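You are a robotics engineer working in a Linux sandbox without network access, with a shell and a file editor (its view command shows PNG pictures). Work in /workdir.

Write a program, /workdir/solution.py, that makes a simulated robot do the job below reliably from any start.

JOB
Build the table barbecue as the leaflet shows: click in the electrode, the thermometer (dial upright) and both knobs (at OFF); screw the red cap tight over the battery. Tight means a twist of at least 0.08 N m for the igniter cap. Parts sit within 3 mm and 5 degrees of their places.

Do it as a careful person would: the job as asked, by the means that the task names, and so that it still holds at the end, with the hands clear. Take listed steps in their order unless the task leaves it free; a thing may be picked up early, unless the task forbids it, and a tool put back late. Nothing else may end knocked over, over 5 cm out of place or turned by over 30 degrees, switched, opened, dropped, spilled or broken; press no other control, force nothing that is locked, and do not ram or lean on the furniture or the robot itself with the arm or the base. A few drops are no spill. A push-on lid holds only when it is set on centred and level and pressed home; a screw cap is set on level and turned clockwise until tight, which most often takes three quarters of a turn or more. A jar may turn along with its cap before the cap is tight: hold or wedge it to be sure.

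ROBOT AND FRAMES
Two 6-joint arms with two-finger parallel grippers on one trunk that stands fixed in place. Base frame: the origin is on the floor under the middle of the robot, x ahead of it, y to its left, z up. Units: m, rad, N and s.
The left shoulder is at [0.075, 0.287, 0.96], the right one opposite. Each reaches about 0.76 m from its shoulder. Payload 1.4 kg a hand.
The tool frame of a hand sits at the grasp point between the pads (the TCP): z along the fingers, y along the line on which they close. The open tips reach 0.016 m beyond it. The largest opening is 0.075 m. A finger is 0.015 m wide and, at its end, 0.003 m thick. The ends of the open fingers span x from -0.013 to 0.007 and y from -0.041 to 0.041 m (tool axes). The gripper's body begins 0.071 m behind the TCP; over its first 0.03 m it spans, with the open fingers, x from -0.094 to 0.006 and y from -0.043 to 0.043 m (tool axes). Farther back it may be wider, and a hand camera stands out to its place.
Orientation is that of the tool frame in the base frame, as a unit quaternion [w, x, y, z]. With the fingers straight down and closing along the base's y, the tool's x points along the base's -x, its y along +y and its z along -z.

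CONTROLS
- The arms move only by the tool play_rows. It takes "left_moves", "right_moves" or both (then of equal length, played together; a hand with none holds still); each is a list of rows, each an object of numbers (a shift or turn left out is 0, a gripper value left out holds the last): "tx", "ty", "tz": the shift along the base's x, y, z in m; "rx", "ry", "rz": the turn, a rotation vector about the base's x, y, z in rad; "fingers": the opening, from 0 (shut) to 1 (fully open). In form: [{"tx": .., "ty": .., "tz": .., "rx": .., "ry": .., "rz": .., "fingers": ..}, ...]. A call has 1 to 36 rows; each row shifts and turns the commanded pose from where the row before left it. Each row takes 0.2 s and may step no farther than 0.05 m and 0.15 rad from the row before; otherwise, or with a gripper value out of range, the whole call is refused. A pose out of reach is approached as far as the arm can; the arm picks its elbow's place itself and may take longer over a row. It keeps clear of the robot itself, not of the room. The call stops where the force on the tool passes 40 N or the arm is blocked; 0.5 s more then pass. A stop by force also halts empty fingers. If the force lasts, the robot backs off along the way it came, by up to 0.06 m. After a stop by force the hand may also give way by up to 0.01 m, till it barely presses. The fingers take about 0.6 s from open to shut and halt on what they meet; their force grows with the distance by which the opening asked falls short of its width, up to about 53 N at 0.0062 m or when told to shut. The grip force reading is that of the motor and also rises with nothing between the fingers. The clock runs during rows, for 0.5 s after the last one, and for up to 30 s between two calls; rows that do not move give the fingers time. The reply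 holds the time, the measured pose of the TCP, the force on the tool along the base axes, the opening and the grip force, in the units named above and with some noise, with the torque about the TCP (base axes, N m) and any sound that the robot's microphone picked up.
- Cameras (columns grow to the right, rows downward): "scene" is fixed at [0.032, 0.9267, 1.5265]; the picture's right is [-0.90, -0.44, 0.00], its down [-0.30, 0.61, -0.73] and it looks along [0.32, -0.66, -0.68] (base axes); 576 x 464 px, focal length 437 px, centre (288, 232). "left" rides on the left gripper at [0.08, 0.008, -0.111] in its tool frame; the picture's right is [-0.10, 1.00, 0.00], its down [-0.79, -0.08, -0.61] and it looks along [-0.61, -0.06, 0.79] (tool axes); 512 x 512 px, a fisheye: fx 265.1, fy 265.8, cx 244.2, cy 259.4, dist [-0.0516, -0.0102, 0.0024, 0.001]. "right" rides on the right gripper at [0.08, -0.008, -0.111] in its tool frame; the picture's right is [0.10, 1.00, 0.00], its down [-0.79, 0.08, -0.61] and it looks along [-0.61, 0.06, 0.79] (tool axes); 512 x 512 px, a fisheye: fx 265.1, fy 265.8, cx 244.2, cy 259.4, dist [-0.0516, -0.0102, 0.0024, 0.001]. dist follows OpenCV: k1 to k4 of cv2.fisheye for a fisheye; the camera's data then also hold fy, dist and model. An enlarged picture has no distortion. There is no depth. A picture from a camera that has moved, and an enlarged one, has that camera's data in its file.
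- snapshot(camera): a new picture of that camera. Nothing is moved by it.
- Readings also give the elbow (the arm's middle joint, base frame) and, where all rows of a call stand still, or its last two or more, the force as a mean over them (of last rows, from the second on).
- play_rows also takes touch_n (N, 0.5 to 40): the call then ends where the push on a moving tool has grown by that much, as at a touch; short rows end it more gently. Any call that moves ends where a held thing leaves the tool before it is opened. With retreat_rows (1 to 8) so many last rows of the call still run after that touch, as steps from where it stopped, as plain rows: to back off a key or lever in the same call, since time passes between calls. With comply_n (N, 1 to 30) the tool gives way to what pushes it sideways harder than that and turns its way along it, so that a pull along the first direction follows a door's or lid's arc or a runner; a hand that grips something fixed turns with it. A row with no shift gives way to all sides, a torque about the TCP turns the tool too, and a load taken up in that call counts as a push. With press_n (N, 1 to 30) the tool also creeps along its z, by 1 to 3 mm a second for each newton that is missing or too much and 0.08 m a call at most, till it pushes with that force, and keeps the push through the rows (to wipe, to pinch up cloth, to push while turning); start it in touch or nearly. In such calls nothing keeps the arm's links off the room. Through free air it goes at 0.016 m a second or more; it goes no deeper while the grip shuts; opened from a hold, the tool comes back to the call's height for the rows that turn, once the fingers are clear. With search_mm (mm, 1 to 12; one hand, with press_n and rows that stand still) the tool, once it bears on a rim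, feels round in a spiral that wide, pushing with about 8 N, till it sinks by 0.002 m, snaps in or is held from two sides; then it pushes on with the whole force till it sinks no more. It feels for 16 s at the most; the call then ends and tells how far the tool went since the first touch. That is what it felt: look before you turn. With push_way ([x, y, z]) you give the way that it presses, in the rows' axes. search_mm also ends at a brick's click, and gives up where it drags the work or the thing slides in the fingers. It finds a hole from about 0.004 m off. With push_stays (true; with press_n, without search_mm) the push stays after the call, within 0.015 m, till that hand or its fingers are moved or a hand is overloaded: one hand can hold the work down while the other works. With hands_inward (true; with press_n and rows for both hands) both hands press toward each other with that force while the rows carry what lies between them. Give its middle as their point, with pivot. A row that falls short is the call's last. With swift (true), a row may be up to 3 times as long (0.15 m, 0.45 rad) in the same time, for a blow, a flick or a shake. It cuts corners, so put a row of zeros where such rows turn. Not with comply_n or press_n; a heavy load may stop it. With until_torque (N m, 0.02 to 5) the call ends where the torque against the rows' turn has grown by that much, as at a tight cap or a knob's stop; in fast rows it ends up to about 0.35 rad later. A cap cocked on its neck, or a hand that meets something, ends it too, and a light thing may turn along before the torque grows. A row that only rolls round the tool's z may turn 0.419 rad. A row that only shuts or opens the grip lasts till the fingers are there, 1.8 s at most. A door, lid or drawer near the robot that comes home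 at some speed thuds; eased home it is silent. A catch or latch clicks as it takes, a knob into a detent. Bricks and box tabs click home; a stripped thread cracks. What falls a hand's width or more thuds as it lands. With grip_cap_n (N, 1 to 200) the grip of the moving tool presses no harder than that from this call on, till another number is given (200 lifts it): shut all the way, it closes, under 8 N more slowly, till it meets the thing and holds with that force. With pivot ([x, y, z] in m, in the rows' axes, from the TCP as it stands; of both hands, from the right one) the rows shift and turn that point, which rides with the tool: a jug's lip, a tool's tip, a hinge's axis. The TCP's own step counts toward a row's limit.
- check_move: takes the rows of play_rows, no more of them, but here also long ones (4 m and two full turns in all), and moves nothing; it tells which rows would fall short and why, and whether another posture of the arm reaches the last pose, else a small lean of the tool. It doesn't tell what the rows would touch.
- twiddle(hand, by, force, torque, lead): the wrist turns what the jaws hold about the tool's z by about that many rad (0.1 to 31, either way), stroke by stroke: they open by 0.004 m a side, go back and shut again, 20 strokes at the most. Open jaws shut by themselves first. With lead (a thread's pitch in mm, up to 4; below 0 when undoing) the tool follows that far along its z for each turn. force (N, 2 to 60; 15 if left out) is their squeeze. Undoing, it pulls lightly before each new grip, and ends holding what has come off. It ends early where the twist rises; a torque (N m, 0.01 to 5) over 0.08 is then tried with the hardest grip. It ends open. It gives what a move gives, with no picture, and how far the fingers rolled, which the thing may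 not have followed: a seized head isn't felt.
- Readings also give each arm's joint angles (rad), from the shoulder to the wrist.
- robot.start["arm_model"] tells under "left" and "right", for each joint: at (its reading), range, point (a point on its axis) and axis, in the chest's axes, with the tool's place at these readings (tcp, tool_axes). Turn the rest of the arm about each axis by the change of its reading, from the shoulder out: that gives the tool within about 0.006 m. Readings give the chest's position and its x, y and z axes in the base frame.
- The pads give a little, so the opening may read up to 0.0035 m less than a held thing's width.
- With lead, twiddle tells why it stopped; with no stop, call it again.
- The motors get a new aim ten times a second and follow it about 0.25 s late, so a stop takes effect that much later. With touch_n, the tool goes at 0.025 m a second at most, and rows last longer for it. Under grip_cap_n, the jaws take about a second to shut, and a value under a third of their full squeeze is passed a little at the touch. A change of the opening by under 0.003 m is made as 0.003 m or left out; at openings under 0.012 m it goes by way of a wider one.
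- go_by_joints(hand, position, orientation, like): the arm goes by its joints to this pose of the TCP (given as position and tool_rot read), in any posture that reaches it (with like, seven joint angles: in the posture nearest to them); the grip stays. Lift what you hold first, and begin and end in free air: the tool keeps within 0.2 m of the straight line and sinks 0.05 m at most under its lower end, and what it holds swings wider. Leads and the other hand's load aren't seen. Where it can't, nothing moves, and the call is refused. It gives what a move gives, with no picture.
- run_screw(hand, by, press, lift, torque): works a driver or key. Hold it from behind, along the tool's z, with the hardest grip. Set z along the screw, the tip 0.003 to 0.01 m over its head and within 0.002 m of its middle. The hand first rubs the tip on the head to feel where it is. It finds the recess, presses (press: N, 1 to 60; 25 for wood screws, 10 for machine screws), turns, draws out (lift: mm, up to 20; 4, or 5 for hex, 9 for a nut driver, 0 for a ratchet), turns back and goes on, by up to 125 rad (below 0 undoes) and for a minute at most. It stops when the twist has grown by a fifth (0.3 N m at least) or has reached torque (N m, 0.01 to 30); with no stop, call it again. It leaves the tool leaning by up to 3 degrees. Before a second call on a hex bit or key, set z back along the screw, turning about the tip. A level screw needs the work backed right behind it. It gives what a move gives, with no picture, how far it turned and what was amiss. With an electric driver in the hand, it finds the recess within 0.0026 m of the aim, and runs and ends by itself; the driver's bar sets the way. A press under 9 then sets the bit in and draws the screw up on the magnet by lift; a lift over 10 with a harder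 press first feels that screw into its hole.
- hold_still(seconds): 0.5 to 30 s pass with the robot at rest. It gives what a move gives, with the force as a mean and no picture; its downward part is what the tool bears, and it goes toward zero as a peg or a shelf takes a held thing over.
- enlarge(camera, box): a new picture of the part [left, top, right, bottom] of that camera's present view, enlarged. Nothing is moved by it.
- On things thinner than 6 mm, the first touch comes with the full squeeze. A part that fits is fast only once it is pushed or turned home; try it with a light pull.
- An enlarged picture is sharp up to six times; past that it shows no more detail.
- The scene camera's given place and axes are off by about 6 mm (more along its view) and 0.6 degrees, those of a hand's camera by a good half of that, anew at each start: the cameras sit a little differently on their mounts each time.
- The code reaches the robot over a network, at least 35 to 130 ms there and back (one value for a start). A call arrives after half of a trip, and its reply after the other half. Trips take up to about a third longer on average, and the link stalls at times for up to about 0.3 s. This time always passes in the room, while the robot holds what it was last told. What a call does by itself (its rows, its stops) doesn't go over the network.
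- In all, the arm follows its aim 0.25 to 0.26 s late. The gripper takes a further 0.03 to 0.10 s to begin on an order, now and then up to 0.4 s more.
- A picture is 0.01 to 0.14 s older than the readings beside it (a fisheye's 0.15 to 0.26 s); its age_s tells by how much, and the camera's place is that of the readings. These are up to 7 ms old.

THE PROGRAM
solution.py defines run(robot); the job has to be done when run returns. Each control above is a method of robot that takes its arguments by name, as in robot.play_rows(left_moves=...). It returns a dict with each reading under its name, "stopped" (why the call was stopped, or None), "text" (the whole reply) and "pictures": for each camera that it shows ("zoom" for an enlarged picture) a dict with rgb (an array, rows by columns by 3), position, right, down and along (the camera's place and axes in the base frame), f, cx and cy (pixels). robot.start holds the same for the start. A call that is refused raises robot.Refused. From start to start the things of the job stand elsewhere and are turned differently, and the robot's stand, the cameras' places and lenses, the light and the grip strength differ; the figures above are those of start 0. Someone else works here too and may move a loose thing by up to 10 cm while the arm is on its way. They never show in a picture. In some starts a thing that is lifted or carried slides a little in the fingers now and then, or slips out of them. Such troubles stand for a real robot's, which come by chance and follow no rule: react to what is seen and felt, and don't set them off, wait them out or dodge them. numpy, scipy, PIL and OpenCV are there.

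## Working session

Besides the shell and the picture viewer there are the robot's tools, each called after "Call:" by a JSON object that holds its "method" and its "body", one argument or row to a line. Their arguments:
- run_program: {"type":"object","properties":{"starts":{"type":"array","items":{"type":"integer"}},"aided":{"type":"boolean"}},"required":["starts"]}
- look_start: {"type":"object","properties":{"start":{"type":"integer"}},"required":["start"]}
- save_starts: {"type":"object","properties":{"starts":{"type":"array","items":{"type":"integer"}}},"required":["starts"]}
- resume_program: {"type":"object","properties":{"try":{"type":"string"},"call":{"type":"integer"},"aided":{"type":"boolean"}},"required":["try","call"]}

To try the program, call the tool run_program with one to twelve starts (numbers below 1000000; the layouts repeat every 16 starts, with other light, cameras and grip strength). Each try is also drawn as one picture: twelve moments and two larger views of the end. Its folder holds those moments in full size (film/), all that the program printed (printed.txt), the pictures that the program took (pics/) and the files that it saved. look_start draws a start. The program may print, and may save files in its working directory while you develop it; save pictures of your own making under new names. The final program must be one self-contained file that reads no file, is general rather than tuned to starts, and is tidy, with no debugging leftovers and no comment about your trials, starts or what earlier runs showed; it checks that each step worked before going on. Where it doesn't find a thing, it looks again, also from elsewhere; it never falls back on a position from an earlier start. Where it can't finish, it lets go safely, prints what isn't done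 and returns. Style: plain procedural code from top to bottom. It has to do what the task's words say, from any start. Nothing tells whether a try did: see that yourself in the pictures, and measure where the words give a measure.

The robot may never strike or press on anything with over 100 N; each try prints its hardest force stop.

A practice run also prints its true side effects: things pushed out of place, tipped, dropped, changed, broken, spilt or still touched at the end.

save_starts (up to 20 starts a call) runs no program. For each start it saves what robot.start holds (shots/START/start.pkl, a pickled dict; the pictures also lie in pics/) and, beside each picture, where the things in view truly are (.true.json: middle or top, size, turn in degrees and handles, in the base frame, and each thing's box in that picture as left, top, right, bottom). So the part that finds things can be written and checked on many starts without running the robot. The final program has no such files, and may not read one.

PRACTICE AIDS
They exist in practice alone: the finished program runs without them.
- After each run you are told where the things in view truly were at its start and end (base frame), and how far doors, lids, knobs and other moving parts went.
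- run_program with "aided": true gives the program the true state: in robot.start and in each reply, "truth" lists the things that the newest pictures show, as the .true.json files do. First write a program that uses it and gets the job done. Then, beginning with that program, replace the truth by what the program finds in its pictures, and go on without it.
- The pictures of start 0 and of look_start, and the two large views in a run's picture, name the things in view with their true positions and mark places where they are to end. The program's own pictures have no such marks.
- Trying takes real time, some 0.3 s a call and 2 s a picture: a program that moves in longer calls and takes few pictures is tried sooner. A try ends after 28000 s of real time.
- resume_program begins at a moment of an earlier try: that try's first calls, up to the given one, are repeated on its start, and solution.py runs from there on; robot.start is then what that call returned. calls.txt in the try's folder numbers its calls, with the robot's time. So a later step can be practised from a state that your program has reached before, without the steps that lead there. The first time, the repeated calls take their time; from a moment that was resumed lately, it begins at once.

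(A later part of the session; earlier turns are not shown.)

```bash
cd /workdir; cat src/i_gone.py; cat dev/rt.py
```

```text
# ---------------------------------------------------------------- finding what has fallen or was moved

ASIDES = np.array([(0, 0, 0), (0, 0.09, 0), (0, -0.09, 0), (-0.08, 0, 0), (0.05, 0.05, 0)])
BETWEEN_VIEWS = doubt(1, 1, 0.4, 0.4)
TIPPED = {"cup": (90, 180), "burner": (97, -97), "tent": (153.6,), "knob": (100, 180), "cap": (90, 180)}


def fallen_guesses(name, lens, area):
    """Likely poses of a thing that lies any way up over these points of the table, on it or on top of other things."""
    kind_name, news, places = name.split()[0], unexplained(lens), []
    bodies = [(kind_of(thing)["shell"], where(thing)) for thing in things()]
    for height in (0, 0.03, 0.065, 0.1, 0.16):
        borne = clearance(area[:, None] + (height - 0.01) * UP, bodies, 1) < size_of(kind_name) / 3
        level = (area + height * UP)[borne | (height == 0)]
        if len(level):
            places += likely_poses(kind_name, lens, level, np.arange(0, 360, 10) * DEG, news)
    return [T for _, group in sorted(places, key=lambda place: -place[0])[:4] for T in group]


def sharpest(name, T, view):
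    """Of the pictures from one place, the last that shows the whole thing, or else the first."""
    points = carry(T, kind_of(name)["mesh"]["points"])
    return next((lens for lens in view[::-1] if in_picture(lens, project(lens, carry(inverse(lens["outlook"][0]), points))).all()),
                view[0])


def resting_like(name, T):
    """The poses at rest on the table, right way up or not, of a thing that is seen about this pose."""
    facts, kind_name, poses = kind_of(name), NODES[name]["kind"], []
    length = np.cross(UP, T[:3, 2]) if is_round(kind_name) else T[:3, 1]
    for tilt in [tilt_of(rest) for rest in facts["rests"]] + list(np.radians(TIPPED.get(kind_name, ()))):
        for half in (0, np.pi)[:1 + (kind_name in ("burner", "hood") or abs(np.sin(tilt)) > 0.1)]:
            S = spin(np.arctan2(-length[0], length[1]) + half) @ pose(rot_y(tilt))
            place = carry(inverse(where("table")), middle_of(name, T)) - middle_of(name, S)
            poses.append(where("table") @ shift(*place[:2], -carry(S, facts["mesh"]["points"])[:, 2].min()) @ S)
    return poses


def weigh_fallen(name, T, views, at_rest=False):
    """Fits a thing to pictures from several places in turn; its rank also counts how many edges it explains, and that
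    it lies askew only where something props it."""
    ray = np.r_[0.06 * (middle_of(name, T) - views[0][0]["outlook"][0][:3, 3]), 0, 0, 0]
    spread = doubt(4, 0.7, 0.5, 5) if at_rest else doubt(2 + 12 * size_of(NODES[name]["kind"]), 2, 9, 5)
    spread = np.c_[lever(T[:3, 3] - middle_of(name, T)) @ spread, ray * (not at_rest)]
    cov, floor, readings = spread @ spread.T, BETWEEN_VIEWS @ BETWEEN_VIEWS.T, []
    for view in views * 2:
        result = sight(name, sharpest(name, T, view), T, root_of(cov + floor), 2, 0.62)
        if result["count"] > 20:
            gain = cov @ np.linalg.solve(np.eye(6) + result["info"] @ floor, result["info"])
            T, cov = result["T"], np.linalg.solve(np.eye(6) + gain, cov) * 1.5
    for view in views:
        lens = sharpest(name, T, view)
        result = sight(name, lens, T, BETWEEN_VIEWS, 1)
        colour, _, shown = colour_match(name, lens, result["T"])
        merit = result["score"] + 0.4 * colour + shape_bonus(name, lens, result)
        readings.append((merit, np.log(1 + result["count"] / 100), shown + 1e-3))
    merits, edges, shown = np.array(readings).T
    dots = carry(T, np.vstack([kind_of(name)["mesh"]["points"], kind_of(name)["shell"]["dots"]]))
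    prop = clearance(dots, [(kind_of(thing)["shell"], where(thing)) for thing in things() if thing != name], 0.1)
    gap = min(prop, dots[:, 2].min() - table_height())
    merit = np.average(merits, weights=shown) - 10 * max(-gap - 0.004, gap - 0.015, 0) - max(0.5 - shown.mean(), 0)
    merit -= 0.1 * (not at_rest and prop > 0.01)
    return dict(T=T, merit=merit, rank=merit + 0.3 * edges.mean() + (0.1 if at_rest else 0.03 * (prop < 4 * MM)))


def enter_fallen(name, T):
    """Enters a thing at the pose found, or at rest on the table if it is all but there."""
    T, facts = inverse(where("table")) @ T, kind_of(name)
    low = carry(T, facts["mesh"]["points"])[:, 2].min()
    rest = min(facts["rests"], key=lambda rest: abs(tilt_of(rest) - tilt_of(T)))
    if low < 5 * MM and abs(tilt_of(rest) - tilt_of(T)) < np.interp(size_of(NODES[name]["kind"]), (0.04, 0.15), (0.15, 0.05)):
        FALLEN.discard(name)
        R = rot(unit(np.cross(UP, T[:3, 2])) * (tilt_of(rest) - tilt_of(T))) @ T[:3, :3]
        set_node(name, "table", pose(R, (T[0, 3], T[1, 3], rest[2, 3])), doubt(2, 0.3, 0.1, 3), wander=WANDERS.get(name, ON_TABLE))
    else:
        FALLEN.add(name)
        set_node(name, "table", raised(T, max(-low, 0)), doubt(1.5, 1.5, 3, 3), wander=ASKEW)


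def find_fallen(name, point):
    """Looks for a thing that may lie any way up near this point, and settles its pose by pictures from three places."""
    kind_name, hand, views, pool = name.split()[0], HANDS[int(point[1] < -0.03)], [], []
    area = table_points()[norm(table_points() - point) < 0.17]
    for aside in ASIDES:
        if len(views) == 3 or len(views) == 2 and not pool:
            break
        try:
            travel(hand, view_of(hand, point + aside, distances=(0.26, 0.22, 0.3, 0.34)))
        except Trouble:
            continue
        lens = look_about(hand)
        note_table_tone(lens, table_points())
        guesses, view = fallen_guesses(name, lens, area), [dict(lens, outlook=outlook(name, lens))]
        set_node(name, "table", np.eye(4), ASKEW, kind=kind_name, seat=None)
        results = sorted((weigh_fallen(name, T, [view]) for T in guesses), key=lambda result: -result["rank"])
        pool += [(result, view) for result in results[:6] if result["merit"] > 0.42]
        if pool:
            point = middle_of(name, max((result for result, _ in pool), key=lambda result: result["rank"])["T"])
            ball = point + (0.5 * size_of(kind_name) + 0.012) * np.vstack([np.eye(3), -np.eye(3)])
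            view.append(dict(picture(hand, ball), outlook=view[0]["outlook"]))
        views.append(view)
        forget(name)
    if pool and len(views) > 1:
        NODES[name]["kind"] = kind_name
        best = max((weigh_fallen(name, result["T"], sorted(views, key=lambda view: view is not own)) for result, own in pool),
                   key=lambda result: result["rank"])
        best = max([best] + [weigh_fallen(name, T, views, True) for T in resting_like(name, best["T"])],
                   key=lambda result: result["rank"])
        REPORT_FALLEN(name, best, views, pool)
        enter_fallen(name, best["T"]) if best["merit"] > (0.7 if kind_name == "tent" else 0.62) else forget(name)


def search(wanted):
    """Looks for what has gone from its place: about that place first, then, if it is wanted now, all over the table."""
    back_off(busy_hand())
    RIG["surveyed"] = False
    for name in sorted(LOST, key=lambda name: name not in FALLEN):
        point = LOST[name]
        for turn, nearer in ((0, 0), (0.6, 0.05), (-0.6, -0.05)) * (name not in FALLEN):
            if name in missing():
                scan_from(HANDS[int(point[1] < -0.03)], point - (nearer, 0, 0), turn)
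        if name in missing() and name.split()[0] in SEATS:
            find_fallen(name, point)
        del LOST[name]
    survey((0.2,), wanted)
    for _, x, y, _ in VIEWS:
        for name in set(missing()) & set(wanted) - {"firebox"}:
            find_fallen(name, carry(where("stand"), np.array([x, y, 0.03])))
    survey((-0.3, 0.7), wanted)
    RIG["surveyed"] = True
import glob,pickle,time,sys,json,traceback,os
for _f in sorted(glob.glob('/workdir/src/[a-z]_*.py')): exec(compile(open(_f).read(),_f,'exec'))
exec(open('/workdir/dev/truth.py').read())
np.set_printoptions(precision=1,suppress=True,linewidth=170)
DEV=dict(calls=0,t=0,truth={},depth=0,pic=0,t0=time.time(),seat=None)
def log(*a):
    with open('log.txt','a') as f: print(f"{DEV['calls']:4d} {DEV['t']:5.0f}"+' '*DEV['depth'],*a,file=f)
def fmt(s): return ' '.join(f'{v:.1f}' for v in s[:3]/MM)+' |'+' '.join(f'{v:.1f}' for v in s[3:]/DEG)
class Proxy:
    def __init__(s,r): s.r=r;s.start=r.start;s.Refused=r.Refused
    def __getattr__(s,n):
        def f(**k):
            if n=='play_rows' and DEV.get('drop'):
                h,at=DEV['drop'];rows=k.get(h+'_moves')
                if not load_of(h) or 'press_n' in k: DEV['drop']=None
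                elif rows and DEV['t']+.2*len(rows)>at:
                    DEV['drop']=None;i=max(int((at-DEV['t'])/.2),0);rows=[dict(r) for r in (rows+[{}]*3)[:i+3]];rows[i]['fingers']=min((ARMS[h]['gap']+.009)/WIDEST,1)
                    log('INJECT',load_of(h),'held at',middle_of(load_of(h))/MM);f(**{h+'_moves':rows});rep=f(**{h+'_moves':[{'fingers':0},{},{}]});return dict(rep,stopped='the thing left the tool')
            rep=getattr(s.r,n)(**k);DEV['calls']+=1;DEV['t']=rep.get('time_s',DEV['t']);DEV['last']=rep
            if rep.get('truth'): DEV['truth']=rep['truth']
            DEV.setdefault('rec',[]).append((DEV['calls'],n,k,{a:b for a,b in rep.items() if a not in('pictures','truth')}))
            if n not in('snapshot','enlarge'):
                h=k.get('hand') or ('left' if 'left_moves' in k else 'right');ex={a:b for a,b in k.items() if 'moves' not in a}
                odd={a:b for a,b in rep.items() if not a.startswith(('left_','right_','chest','stops so','stopped in','hardest')) and 'joints allow' not in a and a not in('text','pictures','time_s','truth') and b}
                DEV['odd']={a:str(b)[:70] for a,b in odd.items() if a!='stopped'};odd={a:str(b)[:90] for a,b in odd.items()}
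                if not DEV.get('quiet'): log('.',n[:4],h[0],len(k.get(h+'_moves',[])),ex or '',np.array(rep[h+'_position'])*1000,'F',np.round(rep.get(h+'_mean force',rep[h+'_force']),1),'g',rep[h+'_finger_gap'],odd or '')
            return rep
        return f
def traced(name,show=lambda *a,**k:'',after=None):
    g=globals();f=g[name]
    def w(*a,**k):
        log(name.upper(),show(*a,**k));DEV['depth']+=1
        try:
            r=f(*a,**k)
            if after: after(r,*a,**k)
            return r
        except Trouble as e: log('TROUBLE',name,e);raise
        finally: DEV['depth']-=1
    g[name]=w
_picture=picture
def flush_picture():
    l=DEV.pop('lens',None)
    if l is None: return
    os.makedirs('ov',exist_ok=True);C=l['C']
    im=l['rgb'].copy();sc=1.5 if 'dist' in l else 1.0
    im=cv2.resize(im,None,fx=sc,fy=sc,interpolation=cv2.INTER_CUBIC)
    for u,col in l['marks']:
        u=(u*sc).astype(int);im[u[:,1],u[:,0]]=col
    if 'dist' in l: im=im[30:560,40:710]
    cv2.imwrite(f"ov/{l['n']:04d}.png",im[...,::-1])
    pickle.dump(l['state'],open(f"ov/{l['n']:04d}.pkl",'wb'))
def state(): return pickle.dumps(dict(NODES=NODES,LOSSES=LOSSES,LOST=LOST,FALLEN=FALLEN,ARMS={h:{k:(v if k!='lens' else {a:b for a,b in v.items() if a not in('rgb','tones')}) for k,v in a.items()} for h,a in ARMS.items()},BELIEF=BELIEF,RIG={k:v for k,v in RIG.items() if k not in('robot','views')}))
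def picture(hand,around=None):
    flush_picture();l=_picture(hand,around);l['n']=DEV['calls']
    DEV['lens']=dict(l,C=where(hand+' camera'),marks=[],state=(dict(l,truth=DEV['truth']),state()));return l
_sight=sight
def sight(*a,**k):
    DEV['fit']=r=_sight(*a,**k);return r
_observe=observe
def observe(name,lens,*a,**k):
    cam=lens['hand']+' camera';before=inverse(where(cam))@where(name);r=_observe(name,lens,*a,**k);f=DEV['fit'];C=where(cam)
    if r is not None:
        log('see',name,lens.get('n'),'W' if 'dist' in lens else 'Z',r,f"{f['score']:.2f} {f['count']}",fmt(step_to(C@before,where(name))))
        if DEV.get('lens',{}).get('n')==lens.get('n'):
            B=inverse(C);e=edge_points(lens,kind_of(name)['mesh'],B@where(name),[(m,B@S) for m,S in in_the_way(name)],3)
            DEV['lens']['marks'].append((e['pixel'],(255,0,0) if not r else (255,255,0) if name in('firebox',) else (255,0,255)))
    return r
def true_rel(name,host):
    T={}
    for n in(name,host):
        c=[t for t in DEV['truth'] if truth_kind(t)==NODES[n]['kind']]
        if not c: return None
        T[n]=min((truth_pose(t) for t in c),key=lambda A:norm(A[:3,3]-(inverse(where('table'))@where(n))[:3,3]))
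    return inverse(T[host])@T[name]
def tell(name,seat):
    T=true_rel(name,host_of(name))
    log('SEAT',name,'believed',fmt(seat_error(name,seat)),' true','' if T is None else f"{(T[:3,3]-seat[:3,3])/MM} tilt {tilt_of(T)/DEG:.0f} yaw {wrap(yaw_of(T)-yaw_of(seat))/DEG:.0f}")
def save(tag):
    log('friction',*[ARMS[h]['friction']/DEG*10 for h in HANDS]);flush_picture();os.makedirs('st',exist_ok=True);open(f"st/{DEV['calls']}.pkl",'wb').write(state());log('SAVE',tag,f"real {time.time()-DEV['t0']:.0f}")
def put_back(d):
    for k,v in d.items():
        if k=='LOSSES': LOSSES[:]=v
        else:
            if k=='NODES': NODES.clear()
            globals()[k].update(v)
    for h in HANDS:
        if load_of(h) and h+' grip camera' not in NODES: set_grip_camera(load_of(h),h)
def restore(path):
    d=pickle.load(open(path,'rb'))
    RIG['surveyed']=True
    put_back(d)
    for n in things(): NODES[n].setdefault('seat',None);NODES[n].setdefault('astray',False)
    for a in ARMS.values(): a.setdefault('flank',np.zeros(6));a.setdefault('lag',np.zeros(6))
    DEV['calls']=int(os.path.basename(path)[:-4])
traced('travel',lambda h,T,*a,**k:f'{h} {np.round(T[:3,3]*1000)} tilt {180-tilt_of(T)/DEG:.0f}')
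traced('take',lambda n,p:f"{n} {p['hand']} cost {p['cost']:.1f}",lambda r,n,p:r and (log('held',fmt(step_to(inverse(p['tool']),NODES[n]['T']))),save('took '+n)))
traced('set_down',lambda n,h,s:f'{n} {h} {s[:3,3]*1000}',lambda r,n,*a:save('down '+n))
traced('feed_in',lambda n,r:n+f' roll {tilt_of(r)/DEG:.0f}')
traced('make_fast',lambda n,s,r:n,lambda r,n,s,_:(tell(n,s),save('put '+n)))
def REPORT_MARKS(n,l,c,m): log('marks',n,l.get('n'),f'facing {c:.2f} peak {m.max()-np.median(m):.2f} at {wrap(m.argmax()*DEG)/DEG:.0f}')
for _n in('push_aside','set_upright','screw_tight','press_home','find_marks','check_seated','lose','search','back_off','recover','find_firebox_anew','reach_back','find_fallen','plan_fetch','square_up','check_layer'): traced(_n,lambda a,*b,**k:a if isinstance(a,(str,list)) else '')
_print=print
def print(*a,**k):
    if 'file' in k: return _print(*a,**k)
    _print(*a,**k);log('PRINT',*a)
    if sys.exc_info()[0] and not isinstance(sys.exc_info()[1],Trouble): log('CRASH',traceback.format_exc());_print('CRASH',traceback.format_exc()[-300:])
_assemble=assemble
def assemble():
    log('FOUND',*['%s %.0f/%.0f;'%((n,)+truth_error(NODES[n]['kind'],where(n))) for n in things() if n!='stand' and NODES[n]['parent']=='table'],'stand',(where('stand')[:2,3]-ROOM[layout()]-np.array([.0124,.0064]))/MM,'MISSING',missing())
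    for h in HANDS: log(h,ARMS[h]['errors'][:9]/DEG,fmt(step_to(ARMS[h]['mount'],NODES[h+' camera']['T'])))
    pickle.dump(DEV.get('cands'),open('cands.pkl','wb'));save('survey');_assemble()
whole=run
_las=look_at_seat
def look_at_seat(n,s,*a,**k): r=_las(n,s,*a,**k);tell(n,s);return r
traced('let_go',lambda n,*a:n)
def _wrap_aim(name):
    f=globals()[name]
    def w(hand,aim,points,*a,**k):
        old=DEV.get('aim');DEV['aim']=aim;c=DEV['calls'];b=offset_to(hand,aim,points);DEV['depth']+=2
        try: r=f(hand,aim,points,*a,**k)
        finally: DEV['depth']-=2;DEV['aim']=old
        log(name,DEV['calls']-c,'calls',-b/MM,'->',-offset_to(hand,aim,points)/MM,'rot',step_to(aim,where(hand))[3:]/DEG);return r
    globals()[name]=w
_wrap_aim('home_in');_wrap_aim('lower')
_shove=shove
def shove(hand,points,move,wrist=(0,0,0)):
    q0=DEV.get('quiet');DEV['quiet']=True;p=carry(where(hand),points).mean(0);_shove(hand,points,move,wrist);DEV['quiet']=q0;aim=DEV.get('aim')
    log('>',move/MM,*(['w',np.array(wrist)/DEG] if any(wrist) else []),'did',(carry(where(hand),points).mean(0)-p)/MM,*(['at',-offset_to(hand,aim,points)/MM] if aim is not None else []),'F',ARMS[hand]['force'],DEV['odd'] or '')
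def aided_start(robot,s):
    begin_belief(robot.start);enter_truth(all_truth(s),s,2)
    for h in HANDS: log('fingers',h,find_own_fingers(h,dict(ARMS[h]['lens'],hand=h)))
    for i,(h,x,y,turn) in enumerate([('left',-.24,0,0),('left',-.37,-.13,-.4),('left',-.36,.28,0),('left',-.22,-.02,-.9),('right',-.25,-.05,.3),('right',-.36,-.2,0),('right',-.17,-.26,0)]):
        travel(h,view_of(h,carry(where('stand'),np.array([x,y,.03])),turn));l=picture(h)
        observe('firebox',l,1,16 if i in(0,4) else 5)
        for k in('grate','hood','cap','knob','cup','tent'):
            for n in things(k): observe(n,l)
        log('fingers',h,find_own_fingers(h,l))
    for h in HANDS: log(h,ARMS[h]['errors'][:9]/DEG,fmt(step_to(ARMS[h]['mount'],NODES[h+' camera']['T'])))
    save('survey')
def dev_run(robot,job):
    RIG['robot']=Proxy(robot);describe_kinds()
    try: job(RIG['robot'])
    except Exception: log(traceback.format_exc());print(traceback.format_exc()[-60:])
    finally: flush_picture();pickle.dump(DEV.get('rec'),open('rec.pkl','wb'))
def layout(): return int(os.getcwd().split('start')[-1].split('_')[0])%16
def restore_ov(run,n):
    l,st=pickle.load(open(glob.glob(f'/workdir/runs/{run}*')[0]+f'/ov/{n:04d}.pkl','rb'))
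    put_back(pickle.loads(st))
    DEV['calls']=n

def REPORT_FALLEN(n,b,views,pool):
    k=n.split()[0];log('fallen',n,f"m {b['merit']:.2f} r {b['rank']:.2f} pool {len(pool)} at",mid_of(k,b['T'])/MM,f"tilt {tilt_of(b['T'])/DEG:.0f}",'true',[(t['centre'],t.get('tilt')) for t in DEV['truth'] if truth_kind(t)==k])
    os.makedirs('ov',exist_ok=True);ims=[]
    for v in views:
        l=sharpest(n,b['T'],v);e=edge_points(l,KINDS[k]['mesh'],inverse(l['outlook'][0])@b['T'],[],3);im=l['rgb'].copy();u=e['pixel'].astype(int);im[u[:,1],u[:,0]]=(255,0,255);ims.append(cv2.resize(im,(400,400),interpolation=cv2.INTER_AREA))
    cv2.imwrite(f"ov/fallen{DEV['calls']}.png",np.hstack(ims)[...,::-1])
    pickle.dump((n,[[{a:c for a,c in l.items() if a not in('odds','tones')} for l in v] for v in views],[(r,[v is o for v in views].index(True)) for r,o in pool],state(),DEV['truth']),open(f"ov/fallen{DEV['calls']}.pkl",'wb'))
def mid_of(k,T): return carry(T,(KINDS[k]['shell']['low']+KINDS[k]['shell']['high'])/2)
def truth_error(k,T):
    TT=[(truth_kind(t),raised(truth_pose(t),.74)) for t in list(DEV['truth'])+all_truth(layout())]
    if things('firebox') and k!='firebox': T=next(A for a,A in TT if a=='firebox')@inverse(where('firebox'))@T
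    c=[A for a,A in TT if a==k]
    if not c: return np.nan,np.nan
    A=min(c,key=lambda A:norm(mid_of(k,A)-mid_of(k,T)));lie=abs(A[2,2])<.9
    return norm(mid_of(k,A)-mid_of(k,T))/MM,(np.arccos(np.clip(A[:3,2]@T[:3,2],-1,1)) if KINDS[k]['turns']==ROUND else min(norm(step_to(T,B)[3:]) for B in alike(KINDS[k],A)))/DEG
def REPORT(name,lens,r):
    k=name.split()[0]
    try: e,a=truth_error(k,r['T'])
    except Exception: e=a=np.nan
    log('cand',name,lens.get('n'),'Z' if 'box' in lens else 'W',f"m {r['merit']:.2f} s {r['score']:.2f} c {r['colour']:.2f} b {r['bare']:.2f} v {r['shown']:.2f} err {e:.0f} {a:.0f}")
    DEV.setdefault('cands',[]).append(dict(name=name,n=lens.get('n'),zoom='box' in lens,e=e,a=a,**{k:r[k] for k in('merit','score','colour','bare','shown','T','guess')}))
_scan=scan
def scan(h):
    _scan(h);log('stand now',(where('stand')[:2,3]-ROOM[layout()]-np.array([.0124,.0064]))/MM,'missing',len(missing()))

_choose=choose_part;SKIP=[]
def odd_truth():
    for t in DEV['truth']:
        k=truth_kind(t)
        if k in SEATS:
            T=truth_pose(t)
            if not any(truth_kind(u)==k and norm(truth_pose(u)[:3,3]-T[:3,3])<.004 for u in all_truth(layout())) and not any(NODES[n]['seat'] is not None and norm(middle_of(n)[:2]-T[:2,3])<.03 for n in things(k)): log('TRUE',k,T[:3,3]/MM,'tilt %.0f'%(tilt_of(T)/DEG))
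def choose_part(k,s):
    try: return _choose(k,s)
    except Trouble:
        save('notfound');SKIP.append((k,s));raise
_open=open_seats
def open_seats(): return [(k,s) for k,s in _open() if not any(k==a and s is b for a,b in SKIP)]
_survey=survey
def survey(rounds,wanted): _survey(rounds if rounds[0]==0 else rounds[:DEV.get('rounds',1)],wanted)
_scan2=scan
def scan(h):
    _scan2(h)
    if LOST: odd_truth()

_grasp=grasp;DICE=np.random.default_rng(int(time.time()))
def grasp(name,plan):
    r=_grasp(name,plan)
    if r and NODES[name]['origin']!=None and not started_now(name) and DICE.random()<DEV.get('p',{}).get(NODES[name]['kind'],DEV.get('p',{}).get('all',0)) and DEV.get('drops',0)<DEV.get('most',99):
        DEV['drop']=(plan['hand'],DEV['t']+DICE.uniform(1.8,8));DEV['drops']=DEV.get('drops',0)+1
    return r
def started_now(name): return name in STARTED and middle_of(name)[2]>table_height()+.08
_recover=recover
def recover(k,attempt):
    try: _recover(k,attempt)
    finally:
        if attempt>=DEV.get('patience',5):
            log('SKIPPED',k);SKIP.append(open_seats()[0])
```

```bash
cd /workdir; timeout 300 python dev/t105.py
```

```text
grate 56 merit [0.71, 0.87, 1.01] dist [0.33, 0.35, 0.36, 0.38] bare min -0.35 | false 1
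     046_start52 8 d 0.36 off 55 elev 61 m 0.74 s 0.48 c 0.73 b -0.09 e 39
tent 84 merit [0.9, 1.02, 1.12] dist [0.46, 0.49, 0.53, 0.6] bare min -0.30 | false 57
     049_start57 23 d 0.39 off 33 elev 55 m 0.68 s 0.31 c 0.92 b 0.03 e 332
     049_start57 37 d 0.36 off 52 elev 75 m 0.65 s 0.36 c 0.90 b -0.27 e 555
     049_start57 24 d 0.49 off 31 elev 40 m 0.63 s 0.26 c 0.99 b -0.07 e 327
     049_start63 22 d 0.37 off 56 elev 48 m 0.63 s 0.45 c 0.82 b -0.50 e 374
burner 55 merit [0.76, 0.8, 0.9] dist [0.56, 0.59, 0.63, 0.69] bare min -0.28 | false 5
     051_start72 23 d 0.68 off 12 elev 27 m 0.76 s 0.63 c 0.73 b -0.53 e 21
     052_start80 38 d 0.40 off 11 elev 55 m 0.46 s 0.30 c 0.41 b 0.19 e 195
     046_start52 14 d 0.62 off 15 elev 26 m 0.33 s 0.25 c 0.41 b -0.27 e 24
     052_start79 48 d 0.28 off 61 elev 58 m 0.31 s 0.25 c 0.56 b -0.56 e 161
cup 26 merit [0.58, 0.66, 0.75] dist [0.36, 0.39, 0.42, 0.49] bare min -0.13 | false 24
     052_start79 16 d 0.42 off 51 elev 45 m 0.65 s 0.63 c 0.05 b 0.02 e 203
     048_start58 8 d 0.42 off 41 elev 38 m 0.59 s 0.53 c 0.14 b 0.36 e 230
     049_start63 11 d 0.50 off 36 elev 38 m 0.57 s 0.50 c 0.16 b 0.40 e 344
     046_start52 15 d 0.48 off 9 elev 32 m 0.55 s 0.50 c 0.12 b 0.60 e 281
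knob 55 merit [0.95, 1.05, 1.13] dist [0.43, 0.49, 0.56, 0.6] bare min 0.22 | false 9
     048_start59 39 d 0.31 off 51 elev 72 m 0.49 s 0.31 c 0.47 b -0.03 e 694
     053_start82 45 d 0.33 off 46 elev 87 m 0.41 s 0.31 c 0.24 b 0.27 e 550
     052_start73 42 d 0.31 off 51 elev 82 m 0.39 s 0.24 c 0.36 b 0.36 e 399
     053_start82 46 d 0.32 off 43 elev 89 m 0.38 s 0.28 c 0.26 b 0.28 e 574
cap 27 merit [1.06, 1.16, 1.22] dist [0.34, 0.49, 0.61, 0.67] bare min -0.32 | false 1
     049_start61 25 d 0.66 off 13 elev 30 m 1.09 s 0.73 c 0.99 b -0.12 e 20
thermometer 22 merit [0.79, 0.81, 0.91] dist [0.34, 0.42, 0.47, 0.51] bare min -0.20 | false 128
     050_start66 59 d 0.30 off 51 elev 70 m 0.82 s 0.80 c 0.06 b 0.27 e 22
     052_start80 64 d 0.30 off 31 elev 83 m 0.62 s 0.74 c -0.29 b 0.72 e 103
     050_start64 51 d 0.30 off 30 elev 83 m 0.60 s 0.71 c -0.28 b 0.75 e 104
     050_start64 45 d 0.48 off 32 elev 37 m 0.60 s 0.50 c 0.26 b -0.01 e 454
battery 27 merit [0.67, 0.82, 0.92] dist [0.44, 0.49, 0.54, 0.58] bare min -0.22 | false 4
     050_start64 18 d 0.58 off 20 elev 30 m 1.00 s 0.76 c 0.60 b 0.57 e 24
     046_start53 19 d 0.56 off 12 elev 29 m 0.79 s 0.51 c 0.69 b 0.04 e 38
     053_start96 30 d 0.59 off 19 elev 30 m 0.51 s 0.40 c 0.28 b 0.56 e 28
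     058_start112 30 d 0.55 off 19 elev 30 m 0.49 s 0.39 c 0.25 b 0.37 e 28
electrode 26 merit [0.67, 0.68, 0.87] dist [0.39, 0.44, 0.44, 0.46] bare min 0.60 | false 66
     053_start84 21 d 0.38 off 57 elev 49 m 0.81 s 0.74 c 0.18 b 0.61 e 23
     049_start57 15 d 0.36 off 52 elev 49 m 0.67 s 0.44 c 0.59 b 0.24 e 150
     052_start81 28 d 0.45 off 25 elev 41 m 0.67 s 0.33 c 0.85 b 0.31 e 77
     049_start63 18 d 0.36 off 56 elev 60 m 0.66 s 0.48 c 0.45 b 0.14 e 143
```

```bash
cd /workdir; cat src/j_plan.py
```

```text
# ---------------------------------------------------------------- choosing hands and grips

NEVER = 1e3
REGRIP = 2.0
CHANCE = np.random.default_rng(0)
BLOCKED = []


def seating(places, gate, home, twist, press=0, drop=0, rolls=(), narrows=()):
    """Where a part goes in its host's frame (mm); the height over that at which it is lined up and the height under
    which it has found its way in; how exactly it has to be turned; the force that clicks it home; how far it falls when
    it is let go, and by how much it may be rolled then; the heights of narrow places on its way down."""
    return dict(seats=[shift(*np.array(place) * MM) for place in places], gate=gate * MM, home=home * MM,
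                twist=twist * DEG, press=press, drop=drop * MM, rolls=np.array(rolls) * DEG, narrows=np.array(narrows) * MM)


SEATS = {
    "electrode": seating([(-52, 0, 39.3)], 13.5, 5.5, 3, press=20),
    "cup": seating([(0, 1.1, 29.5)], 12, 4, 0.7),
    "burner": seating([(80, 0, 41), (-80, 0, 41)], 14, 4, 0.5, rolls=(-10, -7, 7, 10), narrows=[36]),
    "tent": seating([(0, 0, 72), (80, 0, 72), (-80, 0, 72)], 29, 4, 0.5, rolls=(-10, -7, 7, 10)),
    "grate": seating([(-63, 0, 97.5), (63, 0, 97.5)], 24, 4, 0.4),
    "knob": seating([(-80, -122, 95.5), (80, -122, 95.5)], 18.5, 7, 0.8, press=20),
    "battery": seating([(0, -122, 60)], 38.5, 22, 3, drop=5),
    "cap": seating([(0, -122, 95)], 21, 8, 3),
    "hood": seating([(0, 0, 108)], 15, 4, 0.5),
    "thermometer": seating([(0, -38, 45)], 28, 20, 1, press=20),
}


def rule_of(name):
    return SEATS[NODES[name]["kind"]]


def host_of(name):
    return "hood" if name == "thermometer" else "firebox"


def alike(facts, T):
    """The poses in which a thing has the same shape as in T; a round thing on its side keeps its y axis level."""
    if facts["turns"] == ROUND and abs(T[2, 2]) < 0.9:
        level = np.arctan2(T[2, 1], T[2, 0])
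        return np.array([T @ spin(level), T @ spin(level + np.pi)])
    return np.array([T @ spin(2 * np.pi * k / facts["turns"]) for k in range(facts["turns"])])


def standing(name):
    """A thing's pose, raised if it is believed to reach into the table."""
    return raised(where(name), max(table_height() - carry(where(name), kind_of(name)["shell"]["dots"])[:, 2].min(), 0))


def lift_at(T):
    """How far a thing at this pose is raised straight up before it travels."""
    x, y, z = carry(inverse(where("firebox")), T[:3, 3])
    if abs(x) > 0.13 or abs(y) > 0.085:
        return 0.03
    return max(0.13 + 0.03 * (tilt_of(T) > 0.2) - z, 0.035 * (z > 0.12), 0.02)


def reach_costs(tools, lift):
    """For each hand, what it costs to hold its tool at each of these poses and lifted from it."""
    costs = []
    for hand in HANDS:
        low, high = joints_for(hand, tools), joints_for(hand, raised(tools, lift))
        room = np.minimum(arm_room(hand, low), arm_room(hand, high))
        cost = np.where(room > 0.05 - 0.03 * RIG["daring"], (np.maximum(0.25 - room, 0) / 0.14) ** 2, NEVER)
        fine = cost < NEVER
        if fine.any():
            dots = forearm_points(hand, high[fine])
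            cost[fine] += crowding(clearance(dots, room_bodies(), 0.05) - 0.012, 0.03)
            cost[fine] += 3 * (clearance(dots[:, :3] + 0.1 * UP, room_bodies()) < 0.005)
            cost[fine] += crowding(off_leaflet(hand, low[fine]) + 4 * MM, 0.02)
        costs.append(cost)
    return np.array(costs)


def dare():
    """Makes do with less room from now on, till the next part is seated; tells whether there was any left to give up."""
    before, RIG["daring"] = RIG["daring"], min(RIG["daring"] + 0.35, 1)
    return before < 1


def crowding(room, plenty):
    return np.where(room > (0.6 - 2 * RIG["daring"]) * MM, 3 * (np.maximum(plenty - room, 0) / plenty) ** 2, NEVER)


def hand_crowding(tools, gap, bodies, spare=MM):
    """What it costs to have the hand at these poses, or a little over them, among these bodies; all but the fingertips
    keep this much room to spare."""
    dots = hand_at(gap)["shell"]["dots"]
    steps = np.array([tools, raised(tools, 0.012)])
    tips = dots[:, 2] > -0.03
    return (crowding(clearance(carry(steps, dots[tips]), bodies, 4 * MM).min(0), 4 * MM)
            + crowding(clearance(carry(steps, dots[~tips]), bodies, 9 * MM + spare).min(0) - spare, 9 * MM))


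def hold_costs(ways, widths, poses, bodies=None):
    """What it costs each hand to hold a thing in each way at each pose; without bodies, only the table is minded."""
    tools, floor = poses[None] @ ways[:, None], min(table_height(), poses[0, 2, 3])
    costs = np.zeros((2,) + tools.shape[:2])
    spare = MM + 2.5 * MM * (1 - RIG["daring"]) * (poses[0, 2, 3] < table_height() + 0.025)
    for width in np.unique(widths):
        same = widths == width
        hull = hand_at(width + 7 * MM)["hull"]
        heights = tools[same][..., 2, :3] @ hull.T + tools[same][..., 2, 3:] - floor
        costs[:, same] = np.where(heights.min(-1) > (0.5 - 3 * RIG["daring"]) * MM,
                                  crowding(heights[..., hull[:, 2] < -0.03].min(-1) - MM, 9 * MM), NEVER)
        worth = same[:, None] & (costs[0] < NEVER)
        costs[:, worth] += reach_costs(tools[worth], lift_at(poses[0]))
        worth &= costs.min(0) < NEVER
        if bodies is not None and worth.any():
            costs[:, worth] += hand_crowding(tools[worth], width + 7 * MM, bodies, spare)
    return costs


def resting(name):
    """The attitudes in which a thing is set down on the table, at every heading, each with its price."""
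    facts = kind_of(name)
    return [(spin(yaw) @ rest, 0.0) for rest in facts["rests"] if rest[2, 2] > -0.9
            for yaw in np.arange(0, 360 / facts["turns"] if rest[2, 2] > 0.9 else 360, 15) * DEG]


def releases(name, way, width):
    """The attitudes in which a thing that is held in this way can be let go just over the table, the best first; the
    price counts how far it has to tip and to fall before it rests."""
    facts = kind_of(name)
    leans = np.radians(list(itertools.product(range(-90, 91, 10), range(-60, 61, 10))))
    tools = np.array([pose(rot_x(roll) @ pointing(0, pitch)) for pitch, roll in leans])
    poses = tools @ inverse(way)
    dots = carry(poses, facts["shell"]["dots"])
    lowest = dots[..., 2].min(1)
    floor = np.minimum(lowest, carry(tools, hand_at(width + 0.02)["hull"])[..., 2].min(1) - 4 * MM)
    tip = np.min([abs(tilt_of(poses) - tilt_of(rest)) for rest in facts["rests"] if rest[2, 2] > -0.9], 0)
    prices = 4 * tip ** 2 + 150 * (lowest - floor) + 0.5 * norm(leans) ** 2
    return [(shift(*-dots[k].mean(0)[:2], -floor[k]) @ poses[k], prices[k]) for k in prices.argsort()]


def spare_spots(name, attitudes, most=6, apart=0.045):
    """Free poses where a thing can be set down in these attitudes, as (host, pose in it, price). The ends of a long
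    thing may overhang the table's edge; places under other things, and where something has gone wrong, are shunned."""
    grid = np.array([(x, y, 0) for x in np.arange(0.24, 0.56, 0.025) for y in np.arange(-0.22, 0.6, 0.025)])
    grid = grid[within_table(grid) > 0.01]
    prices = (norm(grid - ((0.4, 0.5, 0) if name == "hood" else (0.36, 0, 0))) / 0.25) ** 2
    for thing, point in LOSSES:
        prices += 2 * (norm((grid - point)[:, :2]) < (0.05 if thing in things() else 0.14))
    for point in BLOCKED:
        prices += 3 * (norm((grid - point)[:, :2]) < 0.04)
    bodies = [(body, raised(T, -height)) for body, T in obstacles(name) for height in (0, 0.04, 0.08)]
    spots, dots = [], kind_of(name)["shell"]["dots"][::3]
    footprint = dots * np.where(np.ptp(dots, axis=0) > 0.08, 0.7, 1)
    for attitude, extra in attitudes:
        poses = np.array([shift(*point) @ attitude for point in grid])
        plenty, weight = (0.07, 5) if extra else (0.04, 2)
        edge = within_table(carry(where("table") @ poses, dots if extra else footprint)).min(1)
        room = np.minimum(clearance(carry(where("table") @ poses, dots), bodies, plenty), edge if extra else 2 * edge - 0.01)
        price = prices + extra + weight * (1 - room / plenty) ** 2 + NEVER * (room < 0.01)
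        for _ in range(most):
            best = price.argmin()
            if price[best] < NEVER:
                spots.append(("table", poses[best], price[best]))
            price = np.where(norm(grid - grid[best]) < apart, NEVER, price)
    if name == "electrode":
        spots += [("firebox", shift(x * MM, -0.13, 0.095), 0.0) for x in (-108, -45, 45, 108)]
    return spots


def seat_stop(name, seat, ways, widths, bodies):
    """The poses in which a part can be let go at its seat, and what it costs to hold it there in each way; marks on
    its top have to face the hand's camera."""
    facts, rule, host = kind_of(name), rule_of(name), host_of(name)
    poses = alike(facts, raised(seat, rule["drop"]))
    costs = hold_costs(ways, widths, where(host) @ poses, bodies)
    for roll in rule["rolls"] if costs.min() > 2 * REGRIP else ():
        rolled = alike(facts, raised(seat @ pose(rot_y(roll)), facts["shell"]["high"][0] * abs(roll)))
        poses = np.vstack([poses, rolled])
        costs = np.dstack([costs, hold_costs(ways, widths, where(host) @ rolled, bodies) + (roll / 0.1) ** 2])
    if name == "cap":
        costs[:, tilt_of(ways) < np.pi - 4 * DEG] = NEVER
    if NODES[name]["kind"] in MARKS:
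        slant = np.arccos(unit(carry(ways, ARMS["left"]["mount"][:3, 3]) - facts["shell"]["high"] * UP)[:, 2]) / DEG
        costs += np.minimum((np.maximum(slant - (66 if name == "thermometer" else 60), 0) / 4) ** 2, 20)[:, None]
    return dict(host=host, poses=poses, costs=costs, price=0.0, exact=True)


def present_way(name):
    """The way in which a thing is held, drawn back a little: it may drop that far when it is let go."""
    return inverse(NODES[name]["T"])[None] @ shift(0, 0, -3 * MM)


def plan_move(name, seat):
    """Chooses the hand, the way to hold the thing and where to take it: to its seat, or to a spot for a new grip."""
    facts, held, bodies = kind_of(name), holder_of(name), obstacles(name)
    ways, points, widths, own = facts["tools"], facts["points"], facts["widths"], facts["costs"] + facts["shunned"]
    if held:
        node = NODES[name]
        ways, points = np.vstack([ways, present_way(name)]), np.vstack([points, node["point"]])
        widths, own = np.r_[widths, node["width"]], np.c_[own, [NEVER, NEVER]]
        starts, first = standing(name)[None], np.full((2, len(ways), 1), NEVER)
        first[HANDS.index(held), -1] = 0
    else:
        starts = alike(facts, standing(name))
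        first = hold_costs(ways, widths, starts, bodies) + own[..., None]
    stops = [seat_stop(name, seat, ways, widths, bodies)]
    while stops[0]["costs"].min() >= NEVER and dare():
        stops = [seat_stop(name, seat, ways, widths, bodies)]

    def best_way():
        """The cheapest chain of grips: its cost, its first hand and way, and its stops."""
        at = np.array([stop["costs"].min(2).ravel() for stop in stops])
        onward = np.r_[0, np.full(len(stops) - 1, NEVER)]
        for _ in range(2 * (len(stops) > 1)):
            leaving = at + own.ravel() + (at + onward[:, None]).min(0)
            onward[1:] = leaving.min(1)[1:] + [stop["price"] + REGRIP for stop in stops[1:]]
        total = at + onward[:, None] + first.min(2).ravel()
        stop, grip = np.unravel_index(total.argmin(), total.shape)
        chain = [stop]
        while chain[-1] and len(chain) < 3:
            chain.append((at + onward[:, None])[:, leaving[chain[-1]].argmin()].argmin())
        return total.min(), divmod(grip, len(ways)), [stops[k] for k in chain]

    cost, (side, way), chain = best_way()
    if cost > REGRIP + 1 and first.min() < NEVER and stops[0]["costs"].min() < NEVER:
        for host, T, price in spare_spots(name, resting(name)):
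            poses = alike(facts, T)
            stops.append(dict(host=host, poses=poses, costs=hold_costs(ways, widths, where(host) @ poses), price=price,
                              exact=False))
        for _ in range(80):
            cost, (side, way), chain = best_way()
            if cost >= NEVER or all(stop["exact"] for stop in chain):
                break
            for stop in chain:
                if not stop["exact"]:
                    stop.update(exact=True, costs=hold_costs(ways, widths, where(stop["host"]) @ stop["poses"], bodies))
    turns, seated = inverse(standing(name)) @ starts, chain[0] is stops[0]
    ends = chain[0]["poses"][None] @ inverse(turns)[:, None]
    pairs = first[side, way][:, None] + chain[0]["costs"][side, way]
    if seated and name == "thermometer":
        pairs += 2 * np.arccos(np.clip(ends[..., 0, 0], -1, 1)) ** 0.5
    start, end = np.unravel_index(pairs.argmin(), pairs.shape)
    return dict(hand=HANDS[side], tool=turns[start] @ ways[way], point=carry(turns[start], points[way]), width=widths[way],
                way=way, cost=cost, cramped=first.min(), host=chain[0]["host"], pose=ends[start, end], seated=seated)


def plan_rest(name):
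    """The host and the pose in it of the handiest free spot for a held thing; the one that it came from may do.

    Where the grip does not allow it to be set down squarely, it is to be let go askew."""
    node, side = NODES[name], HANDS.index(holder_of(name))
    way, width = present_way(name), np.array([node["width"]])
    turns = [spin(a) for a in np.linspace(0, 2 * np.pi, kind_of(name)["turns"], False)]
    for squarely in (True, False):
        if squarely:
            spots = [(host, T @ turn, price) for host, T, price in spare_spots(name, resting(name), 40, 0.02) for turn in turns]
            spots += node["origin"]
        else:
            spots = spare_spots(name, [(spin(yaw) @ T, price + 1) for T, price in releases(name, way[0], node["width"])[:20]
                                       for yaw in np.arange(0, 360, 30) * DEG], 8)
        poses = np.array([where(host) @ T for host, T, _ in spots] + [np.eye(4)])
        prices = np.array([price for _, _, price in spots] + [NEVER])
        some = np.argsort(hold_costs(way, width, poses)[side, 0] + prices)[:400]
        costs = hold_costs(way, width, poses[some], obstacles(name))[side, 0] + prices[some]
        if costs.min() < NEVER:
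            return spots[some[costs.argmin()]][:2]
    raise Trouble("there is no place to set it down")


def plan_fetch(name):
    """A pinch on a thing that lies askew, from which it can be let go as nearly upright as may be."""
    R, ways = where(name)[:3, :3], []
    across = [UP] if abs(R[2, 2]) < 0.97 else [rot_z(a)[0] for a in np.arange(0, 180, 30) * DEG]
    for points, axis, width, overlap in PINCHES.get(NODES[name]["kind"], ()):
        for jaws in unit(np.cross(R[:, 2], across)) if axis is None else [R[:, axis]]:
            if abs(jaws[2]) > 0.8:
                continue
            up = unit(UP - jaws[2] * jaws)
            frame = pose(R.T @ np.c_[np.cross(jaws, up), jaws, up])
            ways += [(shift(*np.array(point) * MM) @ frame @ tool, np.array(point) * MM, gap, cost) for point, extra in points
                     for tool, _, gap, cost in grips([((0, 0, 0), extra)], ALONG, range(-40, 61, 10), overlap, width)]
    if not ways:
        return dict(cost=NEVER)
    tools, points, widths, own = map(np.array, zip(*ways))
    costs = hold_costs(tools, widths, standing(name)[None], obstacles(name))[..., 0] + own + 0.7 * CHANCE.random(len(own))
    for way in np.flatnonzero(costs.min(0) < NEVER):
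        costs[:, way] += releases(name, tools[way], widths[way])[0][1]
    side, way = np.unravel_index(costs.argmin(), costs.shape)
    return dict(hand=HANDS[side], tool=tools[way], point=points[way], width=widths[way], cost=costs.min())


def slides(name, bodies):
    """Shifts over the table for a thing, each after the cost of taking it from there, the best first."""
    facts, T, found = kind_of(name), where(name), []
    dots = carry(T, facts["shell"]["dots"])
    tight = min(clearance(dots, bodies) - MM, 4 * MM)
    for heading in yaw_of(T) + np.radians(range(0, 360, 45 if is_round(NODES[name]["kind"]) else 90)):
        for far in (0.015, 0.025, 0.04, 0.06, 0.085, 0.11):
            move = far * rot_z(heading)[:, 0]
            if clearance(dots + move, bodies) < tight or within_table(dots + move).min() < 0:
                break
            costs = hold_costs(facts["tools"], facts["widths"], alike(facts, shift(*move) @ T), bodies) + facts["costs"][:, None]
            found.append((20 * far + min(costs.min(), 30 - 200 * clearance(dots + move, bodies, 0.05)), move))
    return sorted(found, key=lambda slide: slide[0])


def finger_spots(name, way):
    """Where the shut fingertips can be set to slide a thing this way: behind it, or pressed on it."""
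    middle = middle_of(name) * (1, 1, 0) + table_height() * UP
    reach = ((carry(where(name), kind_of(name)["shell"]["dots"]) - middle) @ way).max()
    spots = [(middle - (reach + back) * way + 4 * MM * UP, False) for back in (7 * MM, 12 * MM, 18 * MM)]
    if NODES[name]["kind"] == "tent" and reach < 0.04:
        spots.append((middle - 4 * MM * way + 20 * MM * UP, True))
    elif NODES[name]["kind"] == "tent" and RIG["daring"]:
        spots.append((middle + (reach - 0.012) * way + 22 * MM * UP, True))
    return spots + [(middle + (reach - 0.017) * way + 3 * MM * UP, True)] * (name == "cup")


def plan_push(name):
    """How the shut fingers can slide a thing to where it is easier to take; they come and go along their own length."""
    bodies, best, hand, pushes = obstacles(name), dict(cost=NEVER), hand_at(0.0), kind_of(name)["pushes"]
    turns = np.array([pose(rot_z(yaw) @ rot_x(roll) @ pointing(0, pitch)) for yaw, roll, pitch in np.radians(list(
        itertools.product(range(0, 360, 30), (0, -22, 22, -45, 45), (-25, 0, 25, 45))))])
    lowest = hand["hull"][(turns[:, 2, :3] @ hand["hull"].T).argmin(1)]
    turns = np.array([T @ shift(*-tip) for T, tip in zip(turns, lowest) if tip[2] > 0])
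    for after, move in slides(name, bodies)[:12]:
        for spot, pressed in finger_spots(name, unit(move)) if after < best["cost"] else ():
            starts = shift(*spot) @ turns
            slack = clearance(carry(starts, hand["shell"]["dots"]), [(kind_of(name)["shell"], where(name))], 0.02)
            ends = np.array([shift(*move + max(gap, 0) * unit(move)) @ T for T, gap in zip(starts, slack)])
            stations = np.array([starts @ shift(0, 0, -0.04), starts, (starts + ends) / 2, ends, ends @ shift(0, 0, -0.04)])
            costs = reach_costs(stations[[0, 1, 3, 4]], 0).max(1) + 2 * (np.pi - tilt_of(starts)) ** 2
            costs += (20 * RIG["daring"] + 6 * pushes) * CHANCE.random(costs.shape)
            worth = (costs.min(0) < NEVER) & (pressed | (slack > 3 * MM))
            if worth.any():
                costs[:, worth] += crowding(clearance(carry(stations[:, worth], hand["shell"]["dots"]), bodies).min(0) - MM, 9 * MM)
                side, k = np.unravel_index(np.where(worth, costs, NEVER).argmin(), costs.shape)
                if costs[side, k] < NEVER and after + 0.2 * costs[side, k] + pressed < best["cost"]:
                    best = dict(cost=after + 0.2 * costs[side, k] + pressed, hand=HANDS[side], pressed=pressed, move=move,
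                                tools=inverse(where(name)) @ stations[[1, 3], k])
    return best
```

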